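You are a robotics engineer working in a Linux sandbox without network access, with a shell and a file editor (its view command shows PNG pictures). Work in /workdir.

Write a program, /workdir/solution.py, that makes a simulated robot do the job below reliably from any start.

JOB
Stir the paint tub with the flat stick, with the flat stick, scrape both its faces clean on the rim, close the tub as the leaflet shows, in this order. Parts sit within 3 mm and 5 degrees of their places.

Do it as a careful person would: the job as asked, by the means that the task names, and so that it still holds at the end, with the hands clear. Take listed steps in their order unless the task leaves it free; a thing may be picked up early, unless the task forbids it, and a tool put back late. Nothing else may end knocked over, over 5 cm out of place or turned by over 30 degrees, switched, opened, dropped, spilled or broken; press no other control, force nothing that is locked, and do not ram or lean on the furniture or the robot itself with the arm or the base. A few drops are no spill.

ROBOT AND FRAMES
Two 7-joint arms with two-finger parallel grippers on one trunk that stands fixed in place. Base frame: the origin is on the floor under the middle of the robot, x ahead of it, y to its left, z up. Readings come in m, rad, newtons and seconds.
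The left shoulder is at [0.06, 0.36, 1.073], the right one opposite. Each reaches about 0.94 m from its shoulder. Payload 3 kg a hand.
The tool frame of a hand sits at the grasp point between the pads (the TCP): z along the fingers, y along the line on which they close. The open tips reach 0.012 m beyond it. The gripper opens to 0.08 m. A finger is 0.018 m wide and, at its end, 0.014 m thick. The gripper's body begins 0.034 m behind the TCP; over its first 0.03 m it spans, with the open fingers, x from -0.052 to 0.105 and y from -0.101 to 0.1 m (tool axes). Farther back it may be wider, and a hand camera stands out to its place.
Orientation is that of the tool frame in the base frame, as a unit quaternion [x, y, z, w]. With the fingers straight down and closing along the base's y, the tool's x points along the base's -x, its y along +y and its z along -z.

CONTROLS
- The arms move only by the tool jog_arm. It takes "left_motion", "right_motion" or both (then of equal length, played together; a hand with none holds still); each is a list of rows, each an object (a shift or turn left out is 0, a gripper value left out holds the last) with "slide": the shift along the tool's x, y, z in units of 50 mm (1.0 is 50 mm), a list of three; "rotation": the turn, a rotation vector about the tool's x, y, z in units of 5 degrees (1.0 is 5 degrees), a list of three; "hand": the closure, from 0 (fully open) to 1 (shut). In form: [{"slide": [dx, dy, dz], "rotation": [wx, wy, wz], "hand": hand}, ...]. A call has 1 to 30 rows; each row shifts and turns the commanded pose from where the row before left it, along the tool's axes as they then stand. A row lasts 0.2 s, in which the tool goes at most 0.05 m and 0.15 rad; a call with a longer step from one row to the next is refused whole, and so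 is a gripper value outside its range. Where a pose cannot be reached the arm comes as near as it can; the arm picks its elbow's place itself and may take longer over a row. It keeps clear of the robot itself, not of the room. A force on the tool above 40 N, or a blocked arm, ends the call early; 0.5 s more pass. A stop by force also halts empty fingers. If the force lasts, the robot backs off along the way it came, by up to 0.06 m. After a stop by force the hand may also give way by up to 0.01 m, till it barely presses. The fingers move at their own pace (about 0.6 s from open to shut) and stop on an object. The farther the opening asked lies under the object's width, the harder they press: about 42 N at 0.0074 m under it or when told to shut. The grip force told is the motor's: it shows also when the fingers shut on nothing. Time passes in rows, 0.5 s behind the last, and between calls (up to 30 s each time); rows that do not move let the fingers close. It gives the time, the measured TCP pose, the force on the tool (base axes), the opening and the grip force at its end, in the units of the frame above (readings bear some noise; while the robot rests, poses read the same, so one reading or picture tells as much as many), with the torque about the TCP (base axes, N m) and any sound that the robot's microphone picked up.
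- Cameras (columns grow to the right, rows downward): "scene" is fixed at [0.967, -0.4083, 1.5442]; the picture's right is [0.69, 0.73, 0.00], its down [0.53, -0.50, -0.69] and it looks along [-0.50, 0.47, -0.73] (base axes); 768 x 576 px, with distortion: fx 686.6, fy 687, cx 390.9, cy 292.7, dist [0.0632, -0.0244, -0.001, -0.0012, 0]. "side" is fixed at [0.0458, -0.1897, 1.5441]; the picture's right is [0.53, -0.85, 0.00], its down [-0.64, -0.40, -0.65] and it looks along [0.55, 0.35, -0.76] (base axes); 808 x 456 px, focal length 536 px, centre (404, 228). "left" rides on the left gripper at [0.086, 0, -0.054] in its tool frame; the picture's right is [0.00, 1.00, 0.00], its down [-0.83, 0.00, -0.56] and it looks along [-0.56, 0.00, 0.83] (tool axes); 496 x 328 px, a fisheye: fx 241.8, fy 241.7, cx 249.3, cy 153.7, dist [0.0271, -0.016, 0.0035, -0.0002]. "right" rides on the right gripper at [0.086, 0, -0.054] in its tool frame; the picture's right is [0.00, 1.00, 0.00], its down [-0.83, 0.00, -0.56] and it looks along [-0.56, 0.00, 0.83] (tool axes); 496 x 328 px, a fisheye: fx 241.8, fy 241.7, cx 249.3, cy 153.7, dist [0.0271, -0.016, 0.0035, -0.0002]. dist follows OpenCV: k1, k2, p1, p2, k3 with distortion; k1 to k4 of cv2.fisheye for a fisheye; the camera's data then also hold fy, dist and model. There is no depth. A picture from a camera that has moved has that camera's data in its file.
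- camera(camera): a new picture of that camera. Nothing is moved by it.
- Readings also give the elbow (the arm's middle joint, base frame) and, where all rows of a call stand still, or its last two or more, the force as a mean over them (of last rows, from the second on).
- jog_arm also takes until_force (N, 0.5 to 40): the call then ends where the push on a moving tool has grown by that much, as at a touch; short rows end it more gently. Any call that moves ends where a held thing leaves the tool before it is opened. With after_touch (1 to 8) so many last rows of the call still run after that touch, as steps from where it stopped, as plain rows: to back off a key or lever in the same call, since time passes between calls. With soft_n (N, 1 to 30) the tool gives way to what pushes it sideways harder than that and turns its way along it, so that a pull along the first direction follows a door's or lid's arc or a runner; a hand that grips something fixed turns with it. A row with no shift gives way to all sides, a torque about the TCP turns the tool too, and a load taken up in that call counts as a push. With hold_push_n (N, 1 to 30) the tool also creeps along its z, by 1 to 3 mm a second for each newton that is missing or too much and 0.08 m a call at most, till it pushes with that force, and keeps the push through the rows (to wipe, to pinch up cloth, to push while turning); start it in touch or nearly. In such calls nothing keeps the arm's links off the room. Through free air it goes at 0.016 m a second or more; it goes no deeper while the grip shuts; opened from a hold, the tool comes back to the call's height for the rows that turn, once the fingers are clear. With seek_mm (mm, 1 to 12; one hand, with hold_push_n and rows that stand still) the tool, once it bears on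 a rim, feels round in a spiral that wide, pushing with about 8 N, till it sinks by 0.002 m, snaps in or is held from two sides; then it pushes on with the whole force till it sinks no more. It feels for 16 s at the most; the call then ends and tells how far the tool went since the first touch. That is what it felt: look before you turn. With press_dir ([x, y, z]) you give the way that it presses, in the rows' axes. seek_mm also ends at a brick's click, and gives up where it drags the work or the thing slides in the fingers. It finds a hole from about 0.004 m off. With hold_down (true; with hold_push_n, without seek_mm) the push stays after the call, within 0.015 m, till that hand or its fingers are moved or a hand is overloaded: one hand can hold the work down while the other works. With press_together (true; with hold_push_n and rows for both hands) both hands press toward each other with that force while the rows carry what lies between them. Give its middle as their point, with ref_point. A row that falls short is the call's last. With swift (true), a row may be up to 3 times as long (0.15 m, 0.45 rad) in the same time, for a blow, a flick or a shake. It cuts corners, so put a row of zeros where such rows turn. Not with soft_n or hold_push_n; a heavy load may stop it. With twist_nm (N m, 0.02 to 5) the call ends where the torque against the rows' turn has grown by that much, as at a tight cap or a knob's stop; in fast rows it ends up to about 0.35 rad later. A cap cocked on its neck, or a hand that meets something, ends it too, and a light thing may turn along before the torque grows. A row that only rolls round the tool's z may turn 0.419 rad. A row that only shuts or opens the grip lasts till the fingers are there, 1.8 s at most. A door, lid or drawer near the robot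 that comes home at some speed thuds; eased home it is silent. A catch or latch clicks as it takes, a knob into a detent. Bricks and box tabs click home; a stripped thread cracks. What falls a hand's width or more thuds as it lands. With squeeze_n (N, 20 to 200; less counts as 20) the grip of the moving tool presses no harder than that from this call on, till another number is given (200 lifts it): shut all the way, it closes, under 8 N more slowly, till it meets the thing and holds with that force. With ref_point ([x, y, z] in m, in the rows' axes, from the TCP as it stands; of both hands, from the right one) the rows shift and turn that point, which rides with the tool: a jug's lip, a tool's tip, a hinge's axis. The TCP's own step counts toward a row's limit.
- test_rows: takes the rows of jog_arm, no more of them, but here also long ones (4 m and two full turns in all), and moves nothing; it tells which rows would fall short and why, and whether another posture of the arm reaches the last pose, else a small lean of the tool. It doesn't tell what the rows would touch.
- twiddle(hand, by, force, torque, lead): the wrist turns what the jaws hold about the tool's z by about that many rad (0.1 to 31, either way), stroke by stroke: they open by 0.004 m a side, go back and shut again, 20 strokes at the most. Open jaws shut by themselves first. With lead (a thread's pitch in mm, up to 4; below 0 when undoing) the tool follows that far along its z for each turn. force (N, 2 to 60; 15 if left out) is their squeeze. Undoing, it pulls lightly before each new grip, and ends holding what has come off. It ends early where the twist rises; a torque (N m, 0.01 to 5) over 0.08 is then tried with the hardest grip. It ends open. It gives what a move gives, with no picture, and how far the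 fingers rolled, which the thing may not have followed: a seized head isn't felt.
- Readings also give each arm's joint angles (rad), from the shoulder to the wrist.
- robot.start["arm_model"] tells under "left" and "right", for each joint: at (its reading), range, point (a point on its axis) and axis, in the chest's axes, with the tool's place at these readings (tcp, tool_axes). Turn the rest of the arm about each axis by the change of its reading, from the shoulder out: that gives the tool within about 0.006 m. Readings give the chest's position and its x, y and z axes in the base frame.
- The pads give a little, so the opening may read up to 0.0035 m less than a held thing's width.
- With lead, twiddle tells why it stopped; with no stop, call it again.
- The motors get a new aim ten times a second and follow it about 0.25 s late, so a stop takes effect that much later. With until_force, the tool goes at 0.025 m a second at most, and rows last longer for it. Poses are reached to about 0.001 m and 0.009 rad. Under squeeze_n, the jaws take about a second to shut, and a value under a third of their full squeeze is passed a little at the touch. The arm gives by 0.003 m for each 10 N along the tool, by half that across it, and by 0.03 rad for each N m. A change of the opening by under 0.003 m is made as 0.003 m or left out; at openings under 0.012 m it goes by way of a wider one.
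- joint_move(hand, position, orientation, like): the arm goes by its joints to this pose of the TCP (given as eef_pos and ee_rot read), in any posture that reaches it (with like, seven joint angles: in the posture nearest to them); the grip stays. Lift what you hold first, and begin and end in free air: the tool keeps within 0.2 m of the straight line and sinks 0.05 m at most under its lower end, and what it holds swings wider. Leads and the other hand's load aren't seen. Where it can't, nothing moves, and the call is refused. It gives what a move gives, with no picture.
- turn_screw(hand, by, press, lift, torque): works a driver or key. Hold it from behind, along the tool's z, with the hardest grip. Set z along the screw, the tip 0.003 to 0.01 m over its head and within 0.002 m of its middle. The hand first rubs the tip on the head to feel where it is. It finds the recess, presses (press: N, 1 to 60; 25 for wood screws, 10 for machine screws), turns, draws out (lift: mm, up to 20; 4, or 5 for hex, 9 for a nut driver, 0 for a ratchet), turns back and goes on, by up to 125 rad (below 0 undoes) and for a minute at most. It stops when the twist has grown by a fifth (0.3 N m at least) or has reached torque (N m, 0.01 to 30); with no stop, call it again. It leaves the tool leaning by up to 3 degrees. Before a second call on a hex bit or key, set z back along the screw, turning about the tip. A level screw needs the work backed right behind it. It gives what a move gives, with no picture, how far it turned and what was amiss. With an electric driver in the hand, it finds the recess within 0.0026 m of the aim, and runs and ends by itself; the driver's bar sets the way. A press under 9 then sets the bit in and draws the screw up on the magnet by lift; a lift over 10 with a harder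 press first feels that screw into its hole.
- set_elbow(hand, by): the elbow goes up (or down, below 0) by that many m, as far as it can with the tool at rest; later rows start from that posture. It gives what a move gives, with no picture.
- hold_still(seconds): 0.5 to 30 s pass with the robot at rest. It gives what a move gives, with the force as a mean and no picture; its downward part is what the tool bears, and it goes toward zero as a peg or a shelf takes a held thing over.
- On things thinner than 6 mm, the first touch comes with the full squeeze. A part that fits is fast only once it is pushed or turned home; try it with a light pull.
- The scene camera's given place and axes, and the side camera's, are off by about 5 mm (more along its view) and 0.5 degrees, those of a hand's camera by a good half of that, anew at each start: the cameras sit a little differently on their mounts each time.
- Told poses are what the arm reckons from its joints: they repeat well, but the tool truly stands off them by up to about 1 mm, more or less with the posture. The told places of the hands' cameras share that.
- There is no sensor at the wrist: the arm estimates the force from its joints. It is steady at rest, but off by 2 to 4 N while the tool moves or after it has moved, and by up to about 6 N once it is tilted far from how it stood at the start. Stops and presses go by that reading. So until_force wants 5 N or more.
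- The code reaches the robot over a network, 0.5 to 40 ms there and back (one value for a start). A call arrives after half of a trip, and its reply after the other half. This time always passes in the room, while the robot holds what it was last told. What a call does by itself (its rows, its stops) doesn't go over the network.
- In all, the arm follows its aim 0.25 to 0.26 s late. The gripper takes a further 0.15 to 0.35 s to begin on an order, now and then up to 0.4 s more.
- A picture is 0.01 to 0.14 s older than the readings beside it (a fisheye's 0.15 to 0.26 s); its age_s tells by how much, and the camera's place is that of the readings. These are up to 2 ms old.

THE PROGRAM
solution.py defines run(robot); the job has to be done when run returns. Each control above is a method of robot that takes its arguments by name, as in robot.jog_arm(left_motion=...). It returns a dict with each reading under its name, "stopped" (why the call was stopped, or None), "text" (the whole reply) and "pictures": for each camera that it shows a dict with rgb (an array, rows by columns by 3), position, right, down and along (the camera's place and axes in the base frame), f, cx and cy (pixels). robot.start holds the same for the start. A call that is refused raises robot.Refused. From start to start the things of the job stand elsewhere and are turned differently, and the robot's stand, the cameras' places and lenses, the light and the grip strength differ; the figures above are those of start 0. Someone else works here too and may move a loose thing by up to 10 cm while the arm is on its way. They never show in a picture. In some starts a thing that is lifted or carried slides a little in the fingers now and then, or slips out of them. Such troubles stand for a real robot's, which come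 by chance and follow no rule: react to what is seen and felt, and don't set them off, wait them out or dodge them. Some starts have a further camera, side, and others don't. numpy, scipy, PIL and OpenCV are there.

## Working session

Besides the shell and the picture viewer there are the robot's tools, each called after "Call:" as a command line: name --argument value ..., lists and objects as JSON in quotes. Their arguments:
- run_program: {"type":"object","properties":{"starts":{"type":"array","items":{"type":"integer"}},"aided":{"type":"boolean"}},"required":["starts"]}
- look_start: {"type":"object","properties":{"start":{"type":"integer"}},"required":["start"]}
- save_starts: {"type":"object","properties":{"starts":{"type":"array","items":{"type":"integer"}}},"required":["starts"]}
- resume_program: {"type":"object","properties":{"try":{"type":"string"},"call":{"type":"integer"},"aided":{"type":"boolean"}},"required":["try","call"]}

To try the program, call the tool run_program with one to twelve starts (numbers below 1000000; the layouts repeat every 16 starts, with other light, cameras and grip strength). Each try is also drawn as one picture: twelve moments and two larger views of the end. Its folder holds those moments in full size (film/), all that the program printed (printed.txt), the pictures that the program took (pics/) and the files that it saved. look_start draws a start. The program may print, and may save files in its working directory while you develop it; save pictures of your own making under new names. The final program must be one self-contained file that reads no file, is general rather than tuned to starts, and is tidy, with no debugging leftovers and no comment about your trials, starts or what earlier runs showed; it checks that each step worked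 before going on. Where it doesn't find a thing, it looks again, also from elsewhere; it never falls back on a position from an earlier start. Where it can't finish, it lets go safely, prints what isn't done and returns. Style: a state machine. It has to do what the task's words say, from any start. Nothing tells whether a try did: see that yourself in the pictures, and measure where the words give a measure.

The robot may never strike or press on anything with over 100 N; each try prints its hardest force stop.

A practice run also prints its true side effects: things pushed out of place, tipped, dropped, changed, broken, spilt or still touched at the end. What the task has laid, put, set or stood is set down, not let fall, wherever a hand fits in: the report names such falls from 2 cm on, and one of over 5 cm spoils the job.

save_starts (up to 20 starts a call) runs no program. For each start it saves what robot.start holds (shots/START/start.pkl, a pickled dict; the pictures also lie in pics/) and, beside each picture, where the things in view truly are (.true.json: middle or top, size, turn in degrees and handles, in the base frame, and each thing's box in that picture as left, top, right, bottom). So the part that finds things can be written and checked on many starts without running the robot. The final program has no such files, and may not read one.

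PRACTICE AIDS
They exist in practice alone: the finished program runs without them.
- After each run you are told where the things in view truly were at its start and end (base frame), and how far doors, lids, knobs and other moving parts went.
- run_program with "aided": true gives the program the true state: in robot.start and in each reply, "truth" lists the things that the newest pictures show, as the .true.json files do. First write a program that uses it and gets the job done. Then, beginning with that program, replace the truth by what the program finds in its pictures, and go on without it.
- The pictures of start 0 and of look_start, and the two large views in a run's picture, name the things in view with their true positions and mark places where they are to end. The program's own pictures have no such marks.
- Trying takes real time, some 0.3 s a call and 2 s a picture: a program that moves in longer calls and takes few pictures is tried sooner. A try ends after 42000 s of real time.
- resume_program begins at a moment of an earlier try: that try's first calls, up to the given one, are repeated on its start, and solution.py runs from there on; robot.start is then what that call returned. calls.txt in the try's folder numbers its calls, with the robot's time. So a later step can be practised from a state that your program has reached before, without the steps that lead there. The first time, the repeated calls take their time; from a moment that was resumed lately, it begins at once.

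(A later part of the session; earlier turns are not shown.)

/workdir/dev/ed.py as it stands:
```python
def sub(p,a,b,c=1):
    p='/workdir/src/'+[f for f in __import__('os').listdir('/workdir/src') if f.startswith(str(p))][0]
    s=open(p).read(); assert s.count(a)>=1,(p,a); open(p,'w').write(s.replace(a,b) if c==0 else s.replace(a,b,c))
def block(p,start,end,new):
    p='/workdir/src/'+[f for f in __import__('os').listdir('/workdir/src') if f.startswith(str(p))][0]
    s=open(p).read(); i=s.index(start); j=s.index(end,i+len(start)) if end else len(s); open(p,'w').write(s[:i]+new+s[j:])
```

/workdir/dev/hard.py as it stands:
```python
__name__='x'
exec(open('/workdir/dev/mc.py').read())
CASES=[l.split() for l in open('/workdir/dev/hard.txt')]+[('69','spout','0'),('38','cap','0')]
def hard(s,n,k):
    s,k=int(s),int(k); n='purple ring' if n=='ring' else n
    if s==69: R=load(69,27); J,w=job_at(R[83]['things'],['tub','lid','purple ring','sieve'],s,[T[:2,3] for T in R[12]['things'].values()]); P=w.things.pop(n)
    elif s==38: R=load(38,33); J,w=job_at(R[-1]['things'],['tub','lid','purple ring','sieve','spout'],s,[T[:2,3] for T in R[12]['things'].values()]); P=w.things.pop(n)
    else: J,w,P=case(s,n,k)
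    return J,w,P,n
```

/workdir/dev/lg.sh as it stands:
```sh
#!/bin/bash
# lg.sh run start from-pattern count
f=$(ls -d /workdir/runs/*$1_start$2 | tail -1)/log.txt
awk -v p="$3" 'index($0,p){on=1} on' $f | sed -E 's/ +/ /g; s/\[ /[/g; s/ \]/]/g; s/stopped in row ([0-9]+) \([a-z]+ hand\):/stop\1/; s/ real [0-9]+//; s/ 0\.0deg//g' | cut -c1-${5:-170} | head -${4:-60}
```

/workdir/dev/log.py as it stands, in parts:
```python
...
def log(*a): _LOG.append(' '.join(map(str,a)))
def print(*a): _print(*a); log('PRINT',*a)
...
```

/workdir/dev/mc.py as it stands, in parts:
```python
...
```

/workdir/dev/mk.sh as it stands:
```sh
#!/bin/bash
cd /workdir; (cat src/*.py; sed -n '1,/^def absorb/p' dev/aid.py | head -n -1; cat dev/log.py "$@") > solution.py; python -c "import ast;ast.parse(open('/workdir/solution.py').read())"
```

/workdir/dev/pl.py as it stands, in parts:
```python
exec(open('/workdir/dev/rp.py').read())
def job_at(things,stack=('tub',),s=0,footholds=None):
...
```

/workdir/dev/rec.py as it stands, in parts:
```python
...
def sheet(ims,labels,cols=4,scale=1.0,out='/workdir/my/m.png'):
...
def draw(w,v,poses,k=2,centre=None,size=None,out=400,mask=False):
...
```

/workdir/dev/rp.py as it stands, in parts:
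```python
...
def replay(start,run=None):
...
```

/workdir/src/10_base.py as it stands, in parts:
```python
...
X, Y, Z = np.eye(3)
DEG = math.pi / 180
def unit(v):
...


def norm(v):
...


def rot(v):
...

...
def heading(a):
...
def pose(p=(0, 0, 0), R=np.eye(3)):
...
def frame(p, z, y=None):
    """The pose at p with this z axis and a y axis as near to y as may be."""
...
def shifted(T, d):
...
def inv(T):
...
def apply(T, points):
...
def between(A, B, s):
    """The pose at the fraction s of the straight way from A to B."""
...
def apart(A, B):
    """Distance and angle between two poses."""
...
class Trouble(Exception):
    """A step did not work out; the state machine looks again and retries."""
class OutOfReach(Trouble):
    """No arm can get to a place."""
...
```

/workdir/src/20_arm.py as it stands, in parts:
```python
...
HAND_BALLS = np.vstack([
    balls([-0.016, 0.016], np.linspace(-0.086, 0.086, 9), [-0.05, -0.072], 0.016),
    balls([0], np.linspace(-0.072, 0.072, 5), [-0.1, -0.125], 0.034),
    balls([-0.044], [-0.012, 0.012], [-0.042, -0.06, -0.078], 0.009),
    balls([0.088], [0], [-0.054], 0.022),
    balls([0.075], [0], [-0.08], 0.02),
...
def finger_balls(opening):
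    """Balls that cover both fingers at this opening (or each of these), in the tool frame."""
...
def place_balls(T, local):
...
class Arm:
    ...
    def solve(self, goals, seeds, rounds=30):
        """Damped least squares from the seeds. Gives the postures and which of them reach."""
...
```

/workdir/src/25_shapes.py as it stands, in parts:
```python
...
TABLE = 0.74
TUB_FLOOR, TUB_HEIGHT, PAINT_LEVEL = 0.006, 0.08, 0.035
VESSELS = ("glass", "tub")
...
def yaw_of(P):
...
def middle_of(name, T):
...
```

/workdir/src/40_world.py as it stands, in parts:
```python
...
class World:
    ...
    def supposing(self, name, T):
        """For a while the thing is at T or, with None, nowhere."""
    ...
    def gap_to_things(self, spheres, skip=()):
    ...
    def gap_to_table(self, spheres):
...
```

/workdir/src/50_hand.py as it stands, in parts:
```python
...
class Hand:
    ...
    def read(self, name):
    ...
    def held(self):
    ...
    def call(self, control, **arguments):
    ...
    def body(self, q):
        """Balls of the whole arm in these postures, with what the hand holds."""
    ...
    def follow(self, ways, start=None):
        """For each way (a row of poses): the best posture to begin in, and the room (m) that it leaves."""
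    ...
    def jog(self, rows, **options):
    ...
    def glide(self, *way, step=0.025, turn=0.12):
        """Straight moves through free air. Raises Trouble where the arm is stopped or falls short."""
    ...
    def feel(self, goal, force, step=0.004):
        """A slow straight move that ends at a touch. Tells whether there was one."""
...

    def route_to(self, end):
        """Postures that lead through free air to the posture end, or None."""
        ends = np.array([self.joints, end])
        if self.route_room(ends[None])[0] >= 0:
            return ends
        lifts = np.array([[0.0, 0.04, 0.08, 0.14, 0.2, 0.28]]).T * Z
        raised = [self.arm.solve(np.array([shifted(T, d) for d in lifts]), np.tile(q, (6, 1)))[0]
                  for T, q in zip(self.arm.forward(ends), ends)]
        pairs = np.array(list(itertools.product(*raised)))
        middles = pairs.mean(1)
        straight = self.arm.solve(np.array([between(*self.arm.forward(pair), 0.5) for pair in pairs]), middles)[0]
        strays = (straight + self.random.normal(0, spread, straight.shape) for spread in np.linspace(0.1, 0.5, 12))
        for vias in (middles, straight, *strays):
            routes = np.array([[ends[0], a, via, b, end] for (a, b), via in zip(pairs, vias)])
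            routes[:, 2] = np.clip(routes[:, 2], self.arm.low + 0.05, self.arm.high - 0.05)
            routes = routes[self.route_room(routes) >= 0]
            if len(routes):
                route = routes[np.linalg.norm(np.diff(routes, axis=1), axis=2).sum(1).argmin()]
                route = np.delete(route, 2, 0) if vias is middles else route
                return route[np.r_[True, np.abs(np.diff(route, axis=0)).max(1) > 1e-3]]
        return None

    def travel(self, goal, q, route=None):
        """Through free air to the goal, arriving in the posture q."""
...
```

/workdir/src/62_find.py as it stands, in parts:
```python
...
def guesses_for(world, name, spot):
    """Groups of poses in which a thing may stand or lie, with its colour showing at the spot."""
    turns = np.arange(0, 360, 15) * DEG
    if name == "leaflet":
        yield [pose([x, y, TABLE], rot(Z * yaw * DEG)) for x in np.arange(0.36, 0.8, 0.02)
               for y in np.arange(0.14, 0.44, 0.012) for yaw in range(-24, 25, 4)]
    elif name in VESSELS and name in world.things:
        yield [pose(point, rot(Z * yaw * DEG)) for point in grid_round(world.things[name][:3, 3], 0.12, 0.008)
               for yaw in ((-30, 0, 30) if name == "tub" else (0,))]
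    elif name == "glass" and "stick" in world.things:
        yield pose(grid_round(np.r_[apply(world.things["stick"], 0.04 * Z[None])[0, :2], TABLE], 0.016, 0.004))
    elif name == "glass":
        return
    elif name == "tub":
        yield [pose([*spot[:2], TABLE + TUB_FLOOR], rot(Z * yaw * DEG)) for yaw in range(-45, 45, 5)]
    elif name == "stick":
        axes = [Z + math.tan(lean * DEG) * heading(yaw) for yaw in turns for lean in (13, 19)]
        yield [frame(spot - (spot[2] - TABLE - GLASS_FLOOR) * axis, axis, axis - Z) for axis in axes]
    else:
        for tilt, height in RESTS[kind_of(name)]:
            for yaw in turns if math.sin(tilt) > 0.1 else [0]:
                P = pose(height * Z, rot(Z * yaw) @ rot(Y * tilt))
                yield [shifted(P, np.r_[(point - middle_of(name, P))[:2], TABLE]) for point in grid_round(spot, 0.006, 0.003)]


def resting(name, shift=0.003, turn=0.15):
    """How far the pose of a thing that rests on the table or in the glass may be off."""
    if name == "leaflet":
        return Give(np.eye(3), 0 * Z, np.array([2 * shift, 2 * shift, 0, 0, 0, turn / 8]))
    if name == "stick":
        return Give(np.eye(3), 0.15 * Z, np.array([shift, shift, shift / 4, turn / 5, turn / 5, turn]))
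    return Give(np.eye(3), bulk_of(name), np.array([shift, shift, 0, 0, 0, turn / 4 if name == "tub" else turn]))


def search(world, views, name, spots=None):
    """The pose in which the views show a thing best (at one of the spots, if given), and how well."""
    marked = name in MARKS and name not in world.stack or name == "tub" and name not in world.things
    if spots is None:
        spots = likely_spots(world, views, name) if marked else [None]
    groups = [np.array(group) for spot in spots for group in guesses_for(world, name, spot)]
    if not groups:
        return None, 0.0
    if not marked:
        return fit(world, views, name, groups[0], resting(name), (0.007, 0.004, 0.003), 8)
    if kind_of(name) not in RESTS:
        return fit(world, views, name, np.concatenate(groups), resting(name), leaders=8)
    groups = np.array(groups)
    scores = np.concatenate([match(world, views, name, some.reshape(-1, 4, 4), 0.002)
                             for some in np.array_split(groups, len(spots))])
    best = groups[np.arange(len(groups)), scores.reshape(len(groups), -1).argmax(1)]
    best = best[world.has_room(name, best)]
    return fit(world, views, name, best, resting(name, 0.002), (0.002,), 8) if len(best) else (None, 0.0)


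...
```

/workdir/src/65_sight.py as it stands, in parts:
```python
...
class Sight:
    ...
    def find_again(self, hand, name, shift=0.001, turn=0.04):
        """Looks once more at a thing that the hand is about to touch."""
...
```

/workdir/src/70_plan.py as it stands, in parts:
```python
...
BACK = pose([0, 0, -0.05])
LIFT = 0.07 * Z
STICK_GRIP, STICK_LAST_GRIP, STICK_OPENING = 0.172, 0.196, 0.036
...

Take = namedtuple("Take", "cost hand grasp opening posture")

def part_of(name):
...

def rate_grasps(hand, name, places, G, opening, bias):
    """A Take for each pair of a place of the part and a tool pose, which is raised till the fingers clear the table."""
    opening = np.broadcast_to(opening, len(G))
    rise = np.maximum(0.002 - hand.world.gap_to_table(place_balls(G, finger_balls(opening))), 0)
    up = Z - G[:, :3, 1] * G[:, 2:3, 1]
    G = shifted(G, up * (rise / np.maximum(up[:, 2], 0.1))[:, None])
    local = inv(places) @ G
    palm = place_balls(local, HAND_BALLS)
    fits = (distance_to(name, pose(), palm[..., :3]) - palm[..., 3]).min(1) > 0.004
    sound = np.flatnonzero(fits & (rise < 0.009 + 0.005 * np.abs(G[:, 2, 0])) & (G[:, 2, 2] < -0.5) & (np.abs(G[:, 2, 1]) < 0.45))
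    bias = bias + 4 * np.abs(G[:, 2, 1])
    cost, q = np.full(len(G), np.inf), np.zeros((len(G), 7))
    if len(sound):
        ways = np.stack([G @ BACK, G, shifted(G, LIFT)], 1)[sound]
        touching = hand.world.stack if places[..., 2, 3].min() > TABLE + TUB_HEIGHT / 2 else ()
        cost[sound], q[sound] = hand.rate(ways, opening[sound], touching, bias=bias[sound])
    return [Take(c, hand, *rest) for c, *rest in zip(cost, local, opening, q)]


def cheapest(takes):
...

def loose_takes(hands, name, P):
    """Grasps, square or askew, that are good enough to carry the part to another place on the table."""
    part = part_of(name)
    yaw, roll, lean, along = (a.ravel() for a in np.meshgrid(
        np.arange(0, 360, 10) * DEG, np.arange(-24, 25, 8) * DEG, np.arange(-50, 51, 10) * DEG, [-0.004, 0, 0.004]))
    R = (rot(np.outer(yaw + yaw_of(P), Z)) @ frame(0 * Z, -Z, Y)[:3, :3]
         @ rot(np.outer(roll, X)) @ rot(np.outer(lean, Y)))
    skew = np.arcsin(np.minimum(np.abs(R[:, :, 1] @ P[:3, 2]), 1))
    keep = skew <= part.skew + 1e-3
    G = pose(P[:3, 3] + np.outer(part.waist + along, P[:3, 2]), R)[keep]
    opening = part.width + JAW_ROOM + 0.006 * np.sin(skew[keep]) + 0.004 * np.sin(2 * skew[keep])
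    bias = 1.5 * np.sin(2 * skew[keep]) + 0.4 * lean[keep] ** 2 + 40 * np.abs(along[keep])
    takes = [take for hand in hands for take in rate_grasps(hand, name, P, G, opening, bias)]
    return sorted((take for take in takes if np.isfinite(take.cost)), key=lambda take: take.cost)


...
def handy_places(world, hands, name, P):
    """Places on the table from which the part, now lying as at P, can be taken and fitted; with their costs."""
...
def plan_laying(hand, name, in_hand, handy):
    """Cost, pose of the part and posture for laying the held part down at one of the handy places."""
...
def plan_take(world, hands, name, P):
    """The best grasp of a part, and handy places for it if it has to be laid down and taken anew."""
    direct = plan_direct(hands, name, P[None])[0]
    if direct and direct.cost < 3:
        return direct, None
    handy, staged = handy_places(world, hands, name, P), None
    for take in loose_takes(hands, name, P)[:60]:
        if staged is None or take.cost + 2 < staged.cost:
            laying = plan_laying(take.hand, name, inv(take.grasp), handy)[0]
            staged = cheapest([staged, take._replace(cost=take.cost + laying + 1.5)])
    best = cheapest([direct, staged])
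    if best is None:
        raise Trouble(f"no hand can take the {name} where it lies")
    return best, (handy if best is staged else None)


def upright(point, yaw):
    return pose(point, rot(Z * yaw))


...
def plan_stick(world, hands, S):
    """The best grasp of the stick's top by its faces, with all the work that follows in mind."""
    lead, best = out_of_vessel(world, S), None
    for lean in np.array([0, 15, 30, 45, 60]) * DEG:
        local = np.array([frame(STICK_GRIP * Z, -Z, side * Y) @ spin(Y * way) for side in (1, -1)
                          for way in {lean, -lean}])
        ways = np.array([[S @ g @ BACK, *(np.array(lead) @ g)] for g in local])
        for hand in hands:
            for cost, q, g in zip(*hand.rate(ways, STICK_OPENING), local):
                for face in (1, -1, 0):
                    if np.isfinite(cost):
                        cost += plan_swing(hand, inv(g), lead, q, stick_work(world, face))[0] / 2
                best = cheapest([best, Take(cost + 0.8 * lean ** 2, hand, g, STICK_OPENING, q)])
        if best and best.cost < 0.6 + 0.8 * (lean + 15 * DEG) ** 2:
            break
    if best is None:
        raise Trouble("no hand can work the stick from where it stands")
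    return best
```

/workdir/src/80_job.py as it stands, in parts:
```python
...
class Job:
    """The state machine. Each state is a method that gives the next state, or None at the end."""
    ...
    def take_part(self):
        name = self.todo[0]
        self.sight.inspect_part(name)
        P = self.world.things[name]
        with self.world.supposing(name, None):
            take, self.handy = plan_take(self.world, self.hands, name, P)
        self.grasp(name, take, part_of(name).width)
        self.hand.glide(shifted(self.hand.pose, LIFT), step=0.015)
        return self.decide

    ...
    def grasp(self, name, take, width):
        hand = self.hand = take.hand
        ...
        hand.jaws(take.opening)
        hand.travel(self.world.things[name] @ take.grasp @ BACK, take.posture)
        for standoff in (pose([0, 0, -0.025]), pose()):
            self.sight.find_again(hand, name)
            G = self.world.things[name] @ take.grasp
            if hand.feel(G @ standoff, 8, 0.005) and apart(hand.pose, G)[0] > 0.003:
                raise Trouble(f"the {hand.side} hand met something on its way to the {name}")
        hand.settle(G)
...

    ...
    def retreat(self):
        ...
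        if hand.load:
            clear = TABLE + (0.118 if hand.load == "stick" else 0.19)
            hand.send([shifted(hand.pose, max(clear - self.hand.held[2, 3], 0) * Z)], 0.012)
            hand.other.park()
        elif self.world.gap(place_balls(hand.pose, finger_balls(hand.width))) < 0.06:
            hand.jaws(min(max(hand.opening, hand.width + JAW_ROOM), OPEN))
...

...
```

```bash
cd /workdir && cat > /tmp/r7.py <<'E'
exec(open('/workdir/dev/hard.py').read())
for s,n,k in [c for c in CASES if ' '.join(c) in ('2 ring 0','6 cap 5','8 spout 2','10 sieve 2','5 spout 4','13 spout 0','13 spout 4','10 sieve 0','13 spout 3','13 cap 1','13 cap 3','38 cap 0')][int(sys.argv[1])::2]:
    J,w,P,n=hard(s,n,k); part=part_of(n)
    yaw,roll,lean=(a.ravel() for a in np.meshgrid(np.arange(0,360,5)*DEG,np.arange(-48,49,6)*DEG,np.arange(-75,76,5)*DEG))
    R=rot(np.outer(yaw+yaw_of(P),Z))@frame(0*Z,-Z,Y)[:3,:3]@rot(np.outer(roll,X))@rot(np.outer(lean,Y))
    skew=np.arcsin(np.minimum(np.abs(R[:,:,1]@P[:3,2]),1)); keep=skew<=max(part.skew,0)+1e-3
    G=pose(P[:3,3]+part.waist*P[:3,2],R)[keep]; roll,lean=roll[keep],lean[keep]; op=part.width+0.014+0.006*np.sin(skew[keep])
    rise=np.maximum(0.002-w.gap_to_table(place_balls(G,finger_balls(op))),0); G=shifted(G,rise[:,None]*Z)
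    b=place_balls(G,HAND_BALLS); f=place_balls(G,finger_balls(op))
    out=[]
    for skip in ((),('stick',)):
        gap=np.minimum.reduce([w.gap_to_things(b,skip),w.gap_to_things(f,skip),w.gap_to_table(b)]); ok=np.flatnonzero((gap>0.003)&(rise<0.015))
        res=[]
        for h in J.hands:
            if len(ok):
                with w.supposing('stick',None if skip else w.things['stick']): q,room=h.follow(G[ok][:,None])
                res+=[(round(abs(roll[i])/DEG),round(abs(lean[i])/DEG),round(1000*gap[i]),round(1000*r),round(1000*rise[i])) for i,r in zip(ok,room) if r>0.002]
        out.append('%d free %d reach %s'%(len(ok),len(res),sorted(res,key=lambda t:2*t[0]+max(t[1]-50,0))[:2]))
    print(s,n,k,np.round(middle_of(n,P)[:2],2),' || '.join(out),flush=True)
E
export OMP_NUM_THREADS=1; (python /tmp/r7.py 0 > /tmp/a0 & python /tmp/r7.py 1 > /tmp/a1; wait); cat /tmp/a0 /tmp/a1
```

```text
2 purple ring 0 [0.8  0.03] 19 free 0 reach [] || 19 free 0 reach []
8 spout 2 [0.74 0.28] 15 free 11 reach [(6, 10, 4, 6, 0), (6, 10, 4, 8, 0)] || 44 free 37 reach [(0, 5, 3, 19, 0), (0, 0, 4, 7, 0)]
10 sieve 2 [0.89 0.02] 2398 free 0 reach [] || 2398 free 0 reach []
13 spout 0 [0.78 0.08] 36 free 3 reach [(30, 20, 6, 6, 14), (30, 20, 8, 6, 14)] || 36 free 3 reach [(30, 20, 6, 6, 14), (30, 20, 8, 6, 14)]
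13 spout 4 [0.88 0.07] 841 free 0 reach [] || 841 free 0 reach []
13 cap 3 [0.76 0.14] 13 free 13 reach [(12, 0, 4, 24, 11), (12, 5, 3, 24, 12)] || 13 free 13 reach [(12, 0, 4, 24, 11), (12, 5, 3, 24, 12)]
6 cap 5 [0.78 0.12] 402 free 71 reach [(0, 15, 10, 3, 7), (0, 15, 10, 5, 7)] || 606 free 166 reach [(0, 10, 3, 10, 7), (0, 10, 3, 10, 7)]
10 sieve 0 [ 0.93 -0.02] 2398 free 0 reach [] || 2398 free 0 reach []
5 spout 4 [ 0.9  -0.04] 4676 free 0 reach [] || 4676 free 0 reach []
13 spout 3 [0.92 0.02] 5283 free 0 reach [] || 5587 free 0 reach []
13 cap 1 [0.76 0.11] 0 free 0 reach [] || 0 free 0 reach []
38 cap 0 [0.8  0.15] 715 free 38 reach [(0, 5, 4, 8, 6), (0, 5, 6, 9, 6)] || 1310 free 335 reach [(0, 0, 4, 20, 6), (0, 5, 5, 27, 6)]
```

```bash
cd /workdir && python - <<'E'
exec(open('dev/ed.py').read())
sub(70,'''Take = namedtuple("Take", "cost hand grasp opening posture")''','''# grasp: the tool in the thing's frame; aside: how far to the side the hand begins its way in and ends its way out.
Take = namedtuple("Take", "cost hand grasp opening posture aside")''')
sub(70,'''def rate_grasps(hand, name, places, G, opening, bias):''','''def rate_grasps(hand, name, places, G, opening, bias, aside=0.0):''')
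sub(70,'''    opening = np.broadcast_to(opening, len(G))
''','''    opening, aside = np.broadcast_to(opening, len(G)), np.broadcast_to(aside, (len(G), 3))
''')
sub(70,'''np.stack([G @ BACK, G, shifted(G, LIFT)], 1)[sound]''','''np.stack([shifted(G @ BACK, aside), G, shifted(G, LIFT + aside)], 1)[sound]''')
sub(70,'''zip(cost, local, opening, q)]''','''zip(cost, local, opening, q, aside)]''')
sub(70,'''def loose_takes(hands, name, P):
    """Grasps, square or askew, that are good enough to carry the part to another place on the table."""
''','''def loose_takes(hands, name, P, stray=0):
    """Grasps, square or askew, that are good enough to carry the part to another place on the table.

    They come from a grid or, with stray=1, from anywhere between its points and with ways in and out that lean.
    """
''')
sub(70,'''    R = (rot(np.outer(yaw + yaw_of(P), Z))''','''    chance = stray * hands[0].random.uniform(-1, 1, (len(yaw), 5))
    yaw, lean, aside = yaw + 5 * DEG * chance[:, 0], lean + 5 * DEG * chance[:, 1], 0.02 * (X + Y) * chance[:, 2:]
    R = (rot(np.outer(yaw + yaw_of(P), Z))''')
sub(70,'''rate_grasps(hand, name, P, G, opening, bias)]''','''rate_grasps(hand, name, P, G, opening, bias, aside[keep])]''')
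block(70,'''    handy, staged = handy_places''','''def upright''','''    handy, staged = handy_places(world, hands, name, P), None
    for stray in (0, 1, 1, 1, 1):
        for take in loose_takes(hands, name, P, stray)[:60]:
            if staged is None or take.cost + 2 < staged.cost:
                laying = plan_laying(take.hand, name, inv(take.grasp), handy)[0]
                staged = cheapest([staged, take._replace(cost=take.cost + laying + 1.5)])
        best = cheapest([direct, staged])
        if best:
            return best, (handy if best is staged else None)
    raise OutOfReach(f"no hand can take the {name} where it lies")


''')
sub(70,'''hand, g, STICK_OPENING, q)''','''hand, g, STICK_OPENING, q, 0 * X)''')
sub(70,'''raise Trouble("no hand can work''','''raise OutOfReach("no hand can work''')
sub(80,'''self.hand.glide(shifted(self.hand.pose, LIFT), step=0.015)''','''self.hand.glide(shifted(self.hand.pose, LIFT + take.aside), step=0.015)''')
sub(80,'''        hand.travel(self.world.things[name] @ take.grasp @ BACK, take.posture)
        for standoff in (pose([0, 0, -0.025]), pose()):
            self.sight.find_again(hand, name)
            G = self.world.things[name] @ take.grasp
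            if hand.feel(G @ standoff, 8, 0.005) and apart(hand.pose, G)[0] > 0.003:
''','''        hand.travel(shifted(self.world.things[name] @ take.grasp @ BACK, take.aside), take.posture)
        for left in (0.5, 0):
            self.sight.find_again(hand, name)
            G = self.world.things[name] @ take.grasp
            if hand.feel(between(G, shifted(G @ BACK, take.aside), left), 8, 0.005) and apart(hand.pose, G)[0] > 0.003:
''')
sub(50,'''    def route_to(self, end):''','''    def way_up(self, q):
        """The shift, for each metre of rise, with which the hand in this posture keeps clearest of things."""
        ways = Z + np.vstack([0 * X, *(lean * heading(np.arange(8) * 45 * DEG) for lean in (0.2, 0.4))])
        rises = np.pad(ways, ((0, 0), (0, 1)))[:, None, None] * np.arange(0.02, 0.15, 0.02)[:, None, None]
        gap = np.minimum(self.world.gap_to_things(self.body(q) + rises, skip=(self.load,)), 0.015)
        return ways[np.argmax(gap.min(1) + gap.mean(1) - 0.015 * np.linalg.norm(ways - Z, axis=1))]

    def route_to(self, end):''')
sub(50,'''        lifts = np.array([[0.0, 0.04, 0.08, 0.14, 0.2, 0.28]]).T * Z
        raised = [self.arm.solve(np.array([shifted(T, d) for d in lifts]), np.tile(q, (6, 1)))[0]
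''','''        lifts = np.array([[0.0, 0.04, 0.08, 0.14, 0.2, 0.28]]).T
        raised = [self.arm.solve(np.array([shifted(T, d) for d in lifts * self.way_up(q)]), np.tile(q, (6, 1)))[0]
''')
sub(80,'''max(clear - self.hand.held[2, 3], 0) * Z)], 0.012)''','''max(clear - hand.held[2, 3], 0) * up)], 0.012)''')
sub(80,'''            clear = TABLE + (0.118 if hand.load == "stick" else 0.19)
''','''            clear = TABLE + (0.118 if hand.load == "stick" else 0.19)
            engaged = any(norm((self.world.things[name] - hand.held)[:2, 3]) < 0.06 for name in VESSELS)
            up = Z if engaged else hand.way_up(hand.joints)
''')
E
cat > /tmp/r6.py <<'E'
exec(open('/workdir/dev/hard.py').read())
for s,n,k in [c for c in CASES if ' '.join(c) not in ('10 sieve 2','5 spout 4','13 spout 4','10 sieve 0','13 spout 3')][int(sys.argv[1])::2]:
    J,w,P,n=hard(s,n,k); t0=time.time()
    try:
        t,h=plan_take(w,J.hands,n,P); out='%s %.1f %s %s'%(t.hand.side,t.cost,'staged' if h else 'direct',np.round(t.aside[:2],3))
        w.things[n]=P; t.hand.opening=t.opening; out+=' route %s up %s'%(t.hand.route_to(t.posture) is not None,np.round(t.hand.way_up(t.posture),2)); del w.things[n]
    except Trouble: out='FAIL'
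    print(s,n,k,np.round(middle_of(n,P)[:2],2),out,'%.0fs'%(time.time()-t0),flush=True)
E
export OMP_NUM_THREADS=1; (python /tmp/r6.py 0 > /tmp/a0 & python /tmp/r6.py 1 > /tmp/a1; wait); cat /tmp/a0 /tmp/a1
```

```text
2 purple ring 0 [0.8  0.03] right 3.9 staged [-0.018 -0.01 ] route True up [0. 0. 1.] 13s
6 cap 5 [0.78 0.12] left 6.3 staged [0.012 0.017] route True up [0.2 0.  1. ] 5s
8 spout 2 [0.74 0.28] left 7.4 staged [-0.007  0.008] route True up [-0.14  0.14  1.  ] 5s
11 cap 4 [0.65 0.15] right 4.6 staged [-0. -0.] route True up [0.  0.2 1. ] 4s
13 cap 1 [0.76 0.11] FAIL 7s
13 cap 3 [0.76 0.14] FAIL 7s
38 cap 0 [0.8  0.15] left 4.6 staged [0.005 0.01 ] route True up [0.2 0.  1. ] 5s
6 cap 1 [0.85 0.16] left 7.9 staged [ 0. -0.] route True up [0.4 0.  1. ] 4s
8 spout 1 [0.71 0.25] left 4.6 staged [-0.  0.] route True up [0. 0. 1.] 4s
3 cap 1 [ 0.68 -0.05] right 4.5 staged [0. 0.] route True up [0. 0. 1.] 4s
13 spout 0 [0.78 0.08] FAIL 7s
13 cap 2 [0.66 0.16] left 4.5 direct [0. 0.] route True up [0. 0. 1.] 4s
69 spout 0 [0.86 0.02] left 6.0 staged [-0.  0.] route True up [0. 0. 1.] 5s
```

```bash
cd /workdir && cat dev/quick.py && python - <<'E'
exec(open('dev/ed.py').read())
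sub(62,'''def resting(name, shift=0.003''','''def leaning_in_tub(world):
    """Poses in which the stick may come to rest if it falls into the tub."""
    floor = world.things["tub"][:3, 3]
    ends = [(floor - back * heading(yaw) + 0.003 * Z, floor + 0.045 * heading(yaw) + TUB_HEIGHT * Z)
            for yaw in np.arange(0, 360, 3) * DEG for back in np.arange(0.012, 0.045, 0.004)]
    return np.array([frame(tip, rim - tip, unit(rim - tip) - Z) for tip, rim in ends])


def resting(name, shift=0.003''')
sub(62,'''    if not groups:
        return None, 0.0
''','''    if name == "stick":
        groups.append(leaning_in_tub(world))
    if not groups:
        return None, 0.0
''')
E
cat > dev/dropstick.py <<'E'
STIR_TURNS=3
_carry=Job.carry; _N=[0,0]
def _let(h):
    log('   DROP',h.load); h.jog([{'hand':0.75}]); h.call('hold_still',seconds=1); h.jog([{'hand':1.0}]); raise Trouble('dropped by the harness')
_ts=Job.take_stick
def _c2(self,*places,step=0.025):
    if _sys._getframe(1).f_code.co_name=='take_stick' and _N[0]<2:
        _N[0]+=1; _carry(self,*places[:-1],shifted(places[-2],0.045*Z),step=step); _let(self.hand)
    _carry(self,*places,step=step)
Job.carry=_c2
_sc=Job.scrape
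def _sc2(self):
    if _N[1]<1 and len(self.strokes)==5: _N[1]+=1; _let(self.hand)
    return _sc(self)
Job.scrape=_sc2
_sv=Job.survey
def _sv2(self):
    r=_sv(self); self.todo=self.todo[:3]; return r
Job.survey=_sv2
_rv=Job.review
def _rv2(self):
    try: return _rv(self)
    except IndexError: return self.finish
Job.review=_rv2
E
dev/mk.sh dev/dropstick.py
```

```text
STIR_TURNS=1; STROKES=STROKES[:2]
_ps=pale_share
def pale_share(*a): _ps(*a); return 0
_wsh=wet_share
def wet_share(*a): _wsh(*a); return 0
```

Call:
run_program --starts '[33,35,37,39,42,45]' --aided true

```text
start 33: the program ran to its end; ended at 202 s after 133 calls; force stops 0; side effects: none; picture: runs/034_start33/film.png
truly, at the start (base frame, m): flat stick middle [0.61, 0.157, 0.849], turned -89.0 degrees; paint tub middle [0.51, 0.018, 0.786], turned 0.0 degrees; purple ring middle [0.426, 0.146, 0.746], turned 44.0 degrees; sieve middle [0.66, -0.087, 0.755], turned -91.0 degrees; tub lid middle [0.349, -0.099, 0.76], turned -83.0 degrees; spout middle [0.807, -0.066, 0.76], turned 177.0 degrees; spout cap middle [0.773, 0.062, 0.748], turned 60.0 degrees; leaflet middle [0.451, 0.318, 0.873], turned 5.0 degrees; drip glass middle [0.61, 0.14, 0.79], turned 1.0 degrees
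truly, at the end (base frame, m): flat stick middle [0.601, 0.14, 0.851], turned -5.0 degrees; paint tub middle [0.51, 0.018, 0.786], turned 0.0 degrees; purple ring middle [0.426, 0.146, 0.746], turned 44.0 degrees; sieve middle [0.66, -0.087, 0.755], turned -91.0 degrees; tub lid middle [0.349, -0.099, 0.76], turned -83.0 degrees; spout middle [0.807, -0.066, 0.76], turned 177.0 degrees; spout cap middle [0.773, 0.062, 0.748], turned 60.0 degrees; drip glass middle [0.61, 0.14, 0.79], turned 1.0 degrees; cup handle middle [1.1, 0.081, 0.782], turned 0.0 degrees
Trying again: dropped by the harness.
Traceback (most recent call last):
  File "solution.py", line 2075, in run
    try: _run(robot)
         ~~~~^^^^^^^
  File "solution.py", line 1992, in run
    Job(robot).run()
    ~~~~~~~~~~~~~~^^
  File "solution.py", line 1638, in run
    state = state()
  File "solution.py", line 2026, in g
    _JOB[:]=[self]; log('>',name,self.todo[:1],'t',self.hand.readings['time_s'],'real %.0f'%(_t.time()-_T0)); return f(self,*a,**k)
                                                                                                                     ~^^^^^^^^^^^^^
  File "solution.py", line 1695, in take_stick
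    self.sight.inspect_stick()
    ~~~~~~~~~~~~~~~~~~~~~~~~^^
  File "solution.py", line 1266, in inspect_stick
    S = self.world.things["stick"]
        ~~~~~~~~~~~~~~~~~^^^^^^^^^
KeyError: 'stick'

start 35: the program ran to its end; ended at 631 s after 386 calls; force stops 0; side effects: none; picture: runs/034_start35/film.png
truly, at the start (base frame, m): flat stick middle [0.681, 0.022, 0.849], turned -122.0 degrees; paint tub middle [0.51, 0.018, 0.786], turned 0.0 degrees; purple ring middle [0.617, 0.128, 0.746], turned 34.0 degrees; sieve middle [0.808, 0.065, 0.755], turned -97.0 degrees; tub lid middle [0.342, -0.081, 0.76], turned 127.0 degrees; spout middle [0.543, -0.126, 0.76], turned 156.0 degrees; spout cap middle [0.729, -0.057, 0.748], turned -135.0 degrees; leaflet middle [0.458, 0.345, 0.873], turned -5.0 degrees; yellow ring middle [0.325, 0.133, 0.746], turned 0.0 degrees
truly, at the end (base frame, m): flat stick middle [0.681, 0.035, 0.846], turned -124.0 degrees; paint tub middle [0.511, 0.018, 0.786], turned 1.0 degrees; purple ring middle [0.617, 0.128, 0.746], turned 34.0 degrees; sieve middle [0.808, 0.065, 0.755], turned -97.0 degrees; tub lid middle [0.342, -0.081, 0.76], turned 127.0 degrees; spout middle [0.543, -0.126, 0.76], turned 156.0 degrees; spout cap middle [0.729, -0.057, 0.748], turned -135.0 degrees
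Trying again: dropped by the harness.
Trying again: dropped by the harness.
Trying again: the paint is not even yet.
Trying again: the paint is not even yet.
Trying again: dropped by the harness.
The paint is stirred, the stick is scraped and the tub is closed.

start 37: the program ran to its end; ended at 205 s after 138 calls; force stops 0; side effects: none; picture: runs/034_start37/film.png
truly, at the start (base frame, m): flat stick middle [0.647, -0.044, 0.849], turned -93.0 degrees; paint tub middle [0.51, 0.018, 0.786], turned 0.0 degrees; purple ring middle [0.389, -0.043, 0.746], turned 96.0 degrees; sieve middle [0.735, 0.012, 0.755], turned 51.0 degrees; tub lid middle [0.529, -0.123, 0.76], turned 87.0 degrees; spout middle [0.816, -0.049, 0.76], turned -123.0 degrees; spout cap middle [0.428, 0.114, 0.748], turned 17.0 degrees; leaflet middle [0.558, 0.335, 0.873], turned 15.0 degrees; drip glass middle [0.646, -0.062, 0.79], turned -3.0 degrees
truly, at the end (base frame, m): flat stick middle [0.656, -0.063, 0.851], turned 178.0 degrees; paint tub middle [0.51, 0.018, 0.786], turned 0.0 degrees; purple ring middle [0.389, -0.043, 0.746], turned 96.0 degrees; sieve middle [0.735, 0.012, 0.755], turned 51.0 degrees; tub lid middle [0.529, -0.123, 0.76], turned 87.0 degrees; spout middle [0.816, -0.049, 0.76], turned -123.0 degrees; spout cap middle [0.428, 0.114, 0.748], turned 17.0 degrees; drip glass middle [0.646, -0.062, 0.79], turned -3.0 degrees; cup handle middle [1.1, 0.081, 0.782], turned 0.0 degrees
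Trying again: dropped by the harness.
Traceback (most recent call last):
  File "solution.py", line 2075, in run
    try: _run(robot)
         ~~~~^^^^^^^
  File "solution.py", line 1992, in run
    Job(robot).run()
    ~~~~~~~~~~~~~~^^
  File "solution.py", line 1638, in run
    state = state()
  File "solution.py", line 2026, in g
    _JOB[:]=[self]; log('>',name,self.todo[:1],'t',self.hand.readings['time_s'],'real %.0f'%(_t.time()-_T0)); return f(self,*a,**k)
                                                                                                                     ~^^^^^^^^^^^^^
  File "solution.py", line 1695, in take_stick
    self.sight.inspect_stick()
    ~~~~~~~~~~~~~~~~~~~~~~~~^^
  File "solution.py", line 1266, in inspect_stick
    S = self.world.things["stick"]
        ~~~~~~~~~~~~~~~~~^^^^^^^^^
KeyError: 'stick'

start 39: the program ran to its end; ended at 664 s after 422 calls; force stops 0; side effects: none; picture: runs/034_start39/film.png
truly, at the start (base frame, m): flat stick middle [0.672, 0.07, 0.849], turned -61.0 degrees; paint tub middle [0.56, 0.118, 0.786], turned 0.0 degrees; purple ring middle [0.469, 0.233, 0.746], turned 56.0 degrees; sieve middle [0.568, 0.242, 0.755], turned 176.0 degrees; tub lid middle [0.42, 0.04, 0.76], turned 0.0 degrees; spout middle [0.641, 0.248, 0.76], turned -46.0 degrees; spout cap middle [0.575, -0.042, 0.748], turned -149.0 degrees; leaflet middle [0.563, 0.429, 0.873], turned 2.0 degrees; yellow ring middle [0.375, 0.233, 0.746], turned 0.0 degrees; green ring middle [0.335, 0.153, 0.746], turned 0.0 degrees; drip glass middle [0.68, 0.054, 0.79], turned 29.0 degrees
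truly, at the end (base frame, m): flat stick middle [0.661, 0.048, 0.846], turned -57.0 degrees; paint tub middle [0.559, 0.117, 0.786], turned 0.0 degrees; purple ring middle [0.469, 0.233, 0.746], turned 56.0 degrees; sieve middle [0.568, 0.242, 0.755], turned 176.0 degrees; tub lid middle [0.42, 0.04, 0.76], turned 0.0 degrees; spout middle [0.641, 0.248, 0.76], turned -46.0 degrees; spout cap middle [0.575, -0.042, 0.748], turned -149.0 degrees
Trying again: dropped by the harness.
Trying again: the stick is not seen where it was.
Trying again: dropped by the harness.
Trying again: dropped by the harness.
Trying again: the stick is not seen where it was.
The paint is stirred, the stick is scraped and the tub is closed.

start 42: the program ran to its end; ended at 464 s after 323 calls; force stops 0; side effects: none; picture: runs/034_start42/film.png
truly, at the start (base frame, m): flat stick middle [0.658, 0.191, 0.849], turned -127.0 degrees; paint tub middle [0.56, 0.068, 0.786], turned 0.0 degrees; purple ring middle [0.38, -0.001, 0.746], turned -44.0 degrees; sieve middle [0.855, -0.011, 0.755], turned -138.0 degrees; tub lid middle [0.547, -0.081, 0.76], turned -16.0 degrees; spout middle [0.738, -0.067, 0.76], turned 26.0 degrees; spout cap middle [0.515, 0.2, 0.748], turned -147.0 degrees; leaflet middle [0.542, 0.373, 0.873], turned 1.0 degrees; drip glass middle [0.648, 0.177, 0.79], turned -37.0 degrees; yellow ring middle [0.375, 0.183, 0.746], turned 0.0 degrees; green ring middle [0.335, 0.103, 0.746], turned 0.0 degrees
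truly, at the end (base frame, m): flat stick middle [0.656, 0.172, 0.851], turned 144.0 degrees; paint tub middle [0.56, 0.068, 0.786], turned 0.0 degrees; purple ring middle [0.38, -0.001, 0.746], turned -44.0 degrees; sieve middle [0.855, -0.011, 0.755], turned -138.0 degrees; tub lid middle [0.547, -0.081, 0.76], turned -16.0 degrees; spout middle [0.738, -0.067, 0.76], turned 26.0 degrees; spout cap middle [0.515, 0.2, 0.748], turned -147.0 degrees
Trying again: dropped by the harness.
Trying again: the left hand met something on its way to the stick.
Trying again: the left hand met something on its way to the stick.
Trying again: the left hand met something on its way to the stick.
Trying again: the left hand met something on its way to the stick.
Trying again: the stick is not seen where it was.
Trying again: the stick is not where it was.
Trying again: the left hand met something on its way to the stick.
Not done: stir the paint, scrape the stick, put the stick back

start 45: the program ran to its end; ended at 637 s after 390 calls; force stops 0; side effects: none; picture: runs/034_start45/film.png
truly, at the start (base frame, m): flat stick middle [0.832, 0.144, 0.849], turned -123.0 degrees; paint tub middle [0.66, 0.068, 0.786], turned 0.0 degrees; purple ring middle [0.554, 0.121, 0.746], turned -108.0 degrees; sieve middle [0.736, -0.098, 0.755], turned -30.0 degrees; tub lid middle [0.497, -0.074, 0.76], turned 130.0 degrees; spout middle [0.842, 0.02, 0.76], turned 36.0 degrees; spout cap middle [0.733, 0.163, 0.748], turned -138.0 degrees; leaflet middle [0.663, 0.347, 0.873], turned 6.0 degrees; yellow ring middle [0.475, 0.183, 0.746], turned 0.0 degrees; green ring middle [0.435, 0.103, 0.746], turned 0.0 degrees; drip glass middle [0.822, 0.13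, 0.79], turned -33.0 degrees
truly, at the end (base frame, m): flat stick middle [0.679, 0.04, 0.817], turned 132.0 degrees; paint tub middle [0.66, 0.067, 0.786], turned 0.0 degrees; purple ring middle [0.554, 0.121, 0.746], turned -108.0 degrees; sieve middle [0.736, -0.098, 0.755], turned -30.0 degrees; tub lid middle [0.497, -0.074, 0.76], turned 130.0 degrees; spout middle [0.842, 0.02, 0.76], turned 36.0 degrees; spout cap middle [0.733, 0.163, 0.748], turned -138.0 degrees
Trying again: dropped by the harness.
Trying again: the stick is not seen where it was.
Trying again: dropped by the harness.
Trying again: the paint is not even yet.
Trying again: dropped by the harness.
Trying again: the stick cannot be worked from this grasp.
Trying again: the stick cannot be worked from this grasp.
Trying again: the stick cannot be worked from this grasp.
Trying again: the stick cannot be worked from this grasp.
Trying again: the stick cannot be worked from this grasp.
Trying again: the stick cannot be worked from this grasp.
Trying again: the stick cannot be worked from this grasp.
Trying again: the stick cannot be worked from this grasp.
Not done: put the stick back
```

```bash
cd /workdir && for s in 33 42 39; do echo == $s; dev/lg.sh 034 $s "DROP" 26 | grep -E "stick|PRINT|stop" | cut -c1-130; done; cat > /tmp/t2.py <<'E'
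exec(open('/workdir/dev/rp.py').read())
ims=[];lab=[]
for s in (42,39,45):
    R=replay(s,34); rs=[r for r in R if r['tag'].startswith('inspect_stick')][2:4]; rs+=R[rs[-1]['k']+1:][:2]
    for r in rs:
        T=r['things']['stick']
        ims.append(draw(r['w'],r['v'],{'stick':T},centre=apply(T,0.13*Z[None])[0],size=0.09,out=300)); lab.append(f"{s} {r['k']} {r['tag'][:12]}")
sheet(ims,lab,4)
E
python /tmp/t2.py
```

```text
== 33
 DROP stick
PRINT Trying again: dropped by the harness.
 fit #16-21 stick 0.06 [0.9327 0.1459 0.7515] err [345.2 -23.2 -4.8] 19.2deg
 fit #16-27 stick 0.22 [1.0428 0.089 0.753] err [407. -63.8 -5.1] 20.9deg
 fit #16-33 stick 0.32 [0.6279 0.1564 0.7476] err [3.9 8.5 -6.4] 13.2deg
> take_stick ['stir the paint'] t 201.7
PRINT Traceback (most recent call last):
 File "solution.py", line 1695, in take_stick
 self.sight.inspect_stick()
 File "solution.py", line 1266, in inspect_stick
== 42
 DROP stick
PRINT Trying again: dropped by the harness.
 fit #16-21 stick 0.49 [0.6596 0.1826 0.7481] err [15.5 2.9 -3.9] 8.0deg
> take_stick ['stir the paint'] t 135.0
 fit #22-23 stick 0.45 [0.658 0.175 0.7486] err [13.8 -3.8 -3.3] 7.6deg
 settle #24 stick 0.50 moved [-4.2 0.8 0.1] 0.8deg err [9.6 -3. -3.2] 8.4deg
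 l t 160.1 [0.6795 0.1588 0.958] F [-0.9 -1.1 1.7] w 0.0362 stop5 the force on the too 
PRINT Trying again: the left hand met something on its way to the stick.
 fit #25-30 stick 0.48 [0.6588 0.182 0.7495] err [15.5 2.8 -2.6] 8.7deg
> take_stick ['stir the paint'] t 187.7
 fit #31-32 stick 0.41 [0.6574 0.1753 0.7504] err [13.2 -4. -1.7] 8.3deg
 settle #33 stick 0.54 moved [-3.9 0.6 0.1] 0.9deg err [9.3 -3.4 -1.5] 9.2deg
 l t 212.2 [0.6804 0.1583 0.9574] F [-2.1 -0.1 1.8] w 0.0362 stop6 the force on the too 
PRINT Trying again: the left hand met something on its way to the stick.
== 39
 DROP stick
PRINT Trying again: dropped by the harness.
 fit #16-21 stick 0.37 [0.6888 0.0453 0.75] err [5.6 -1.3 -0.9] 7.9deg
> take_stick ['stir the paint'] t 144.5
 fit #22-23 stick 0.51 [0.6907 0.049 0.7501] err [7.9 -0.5 -0.5] 6.5deg
 settle #24 stick -0.07 moved [0.1 0.2 -0.] 0.1deg err [8. -0.4 -0.5] 6.5deg
PRINT Trying again: the stick is not seen where it was.
 fit #25-30 stick 0.38 [0.7128 0.0425 0.7487] err [19.4 -2.8 -2.3] 8.2deg
> take_stick ['stir the paint'] t 200.9
 fit #31-32 stick 0.50 [0.7122 0.0412 0.7479] err [20.2 -4. -3.1] 8.1deg
 settle #33 stick 0.28 moved [-0.2 0.4 -0.] 0.1deg err [20. -3.6 -3.1] 8.0deg
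 settle #34 stick 0.27 moved [0.3 -0.2 -0.] 0.3deg err [20.3 -3.8 -3.1] 7.7deg
 DROP stick
PRINT Trying again: dropped by the harness.
```

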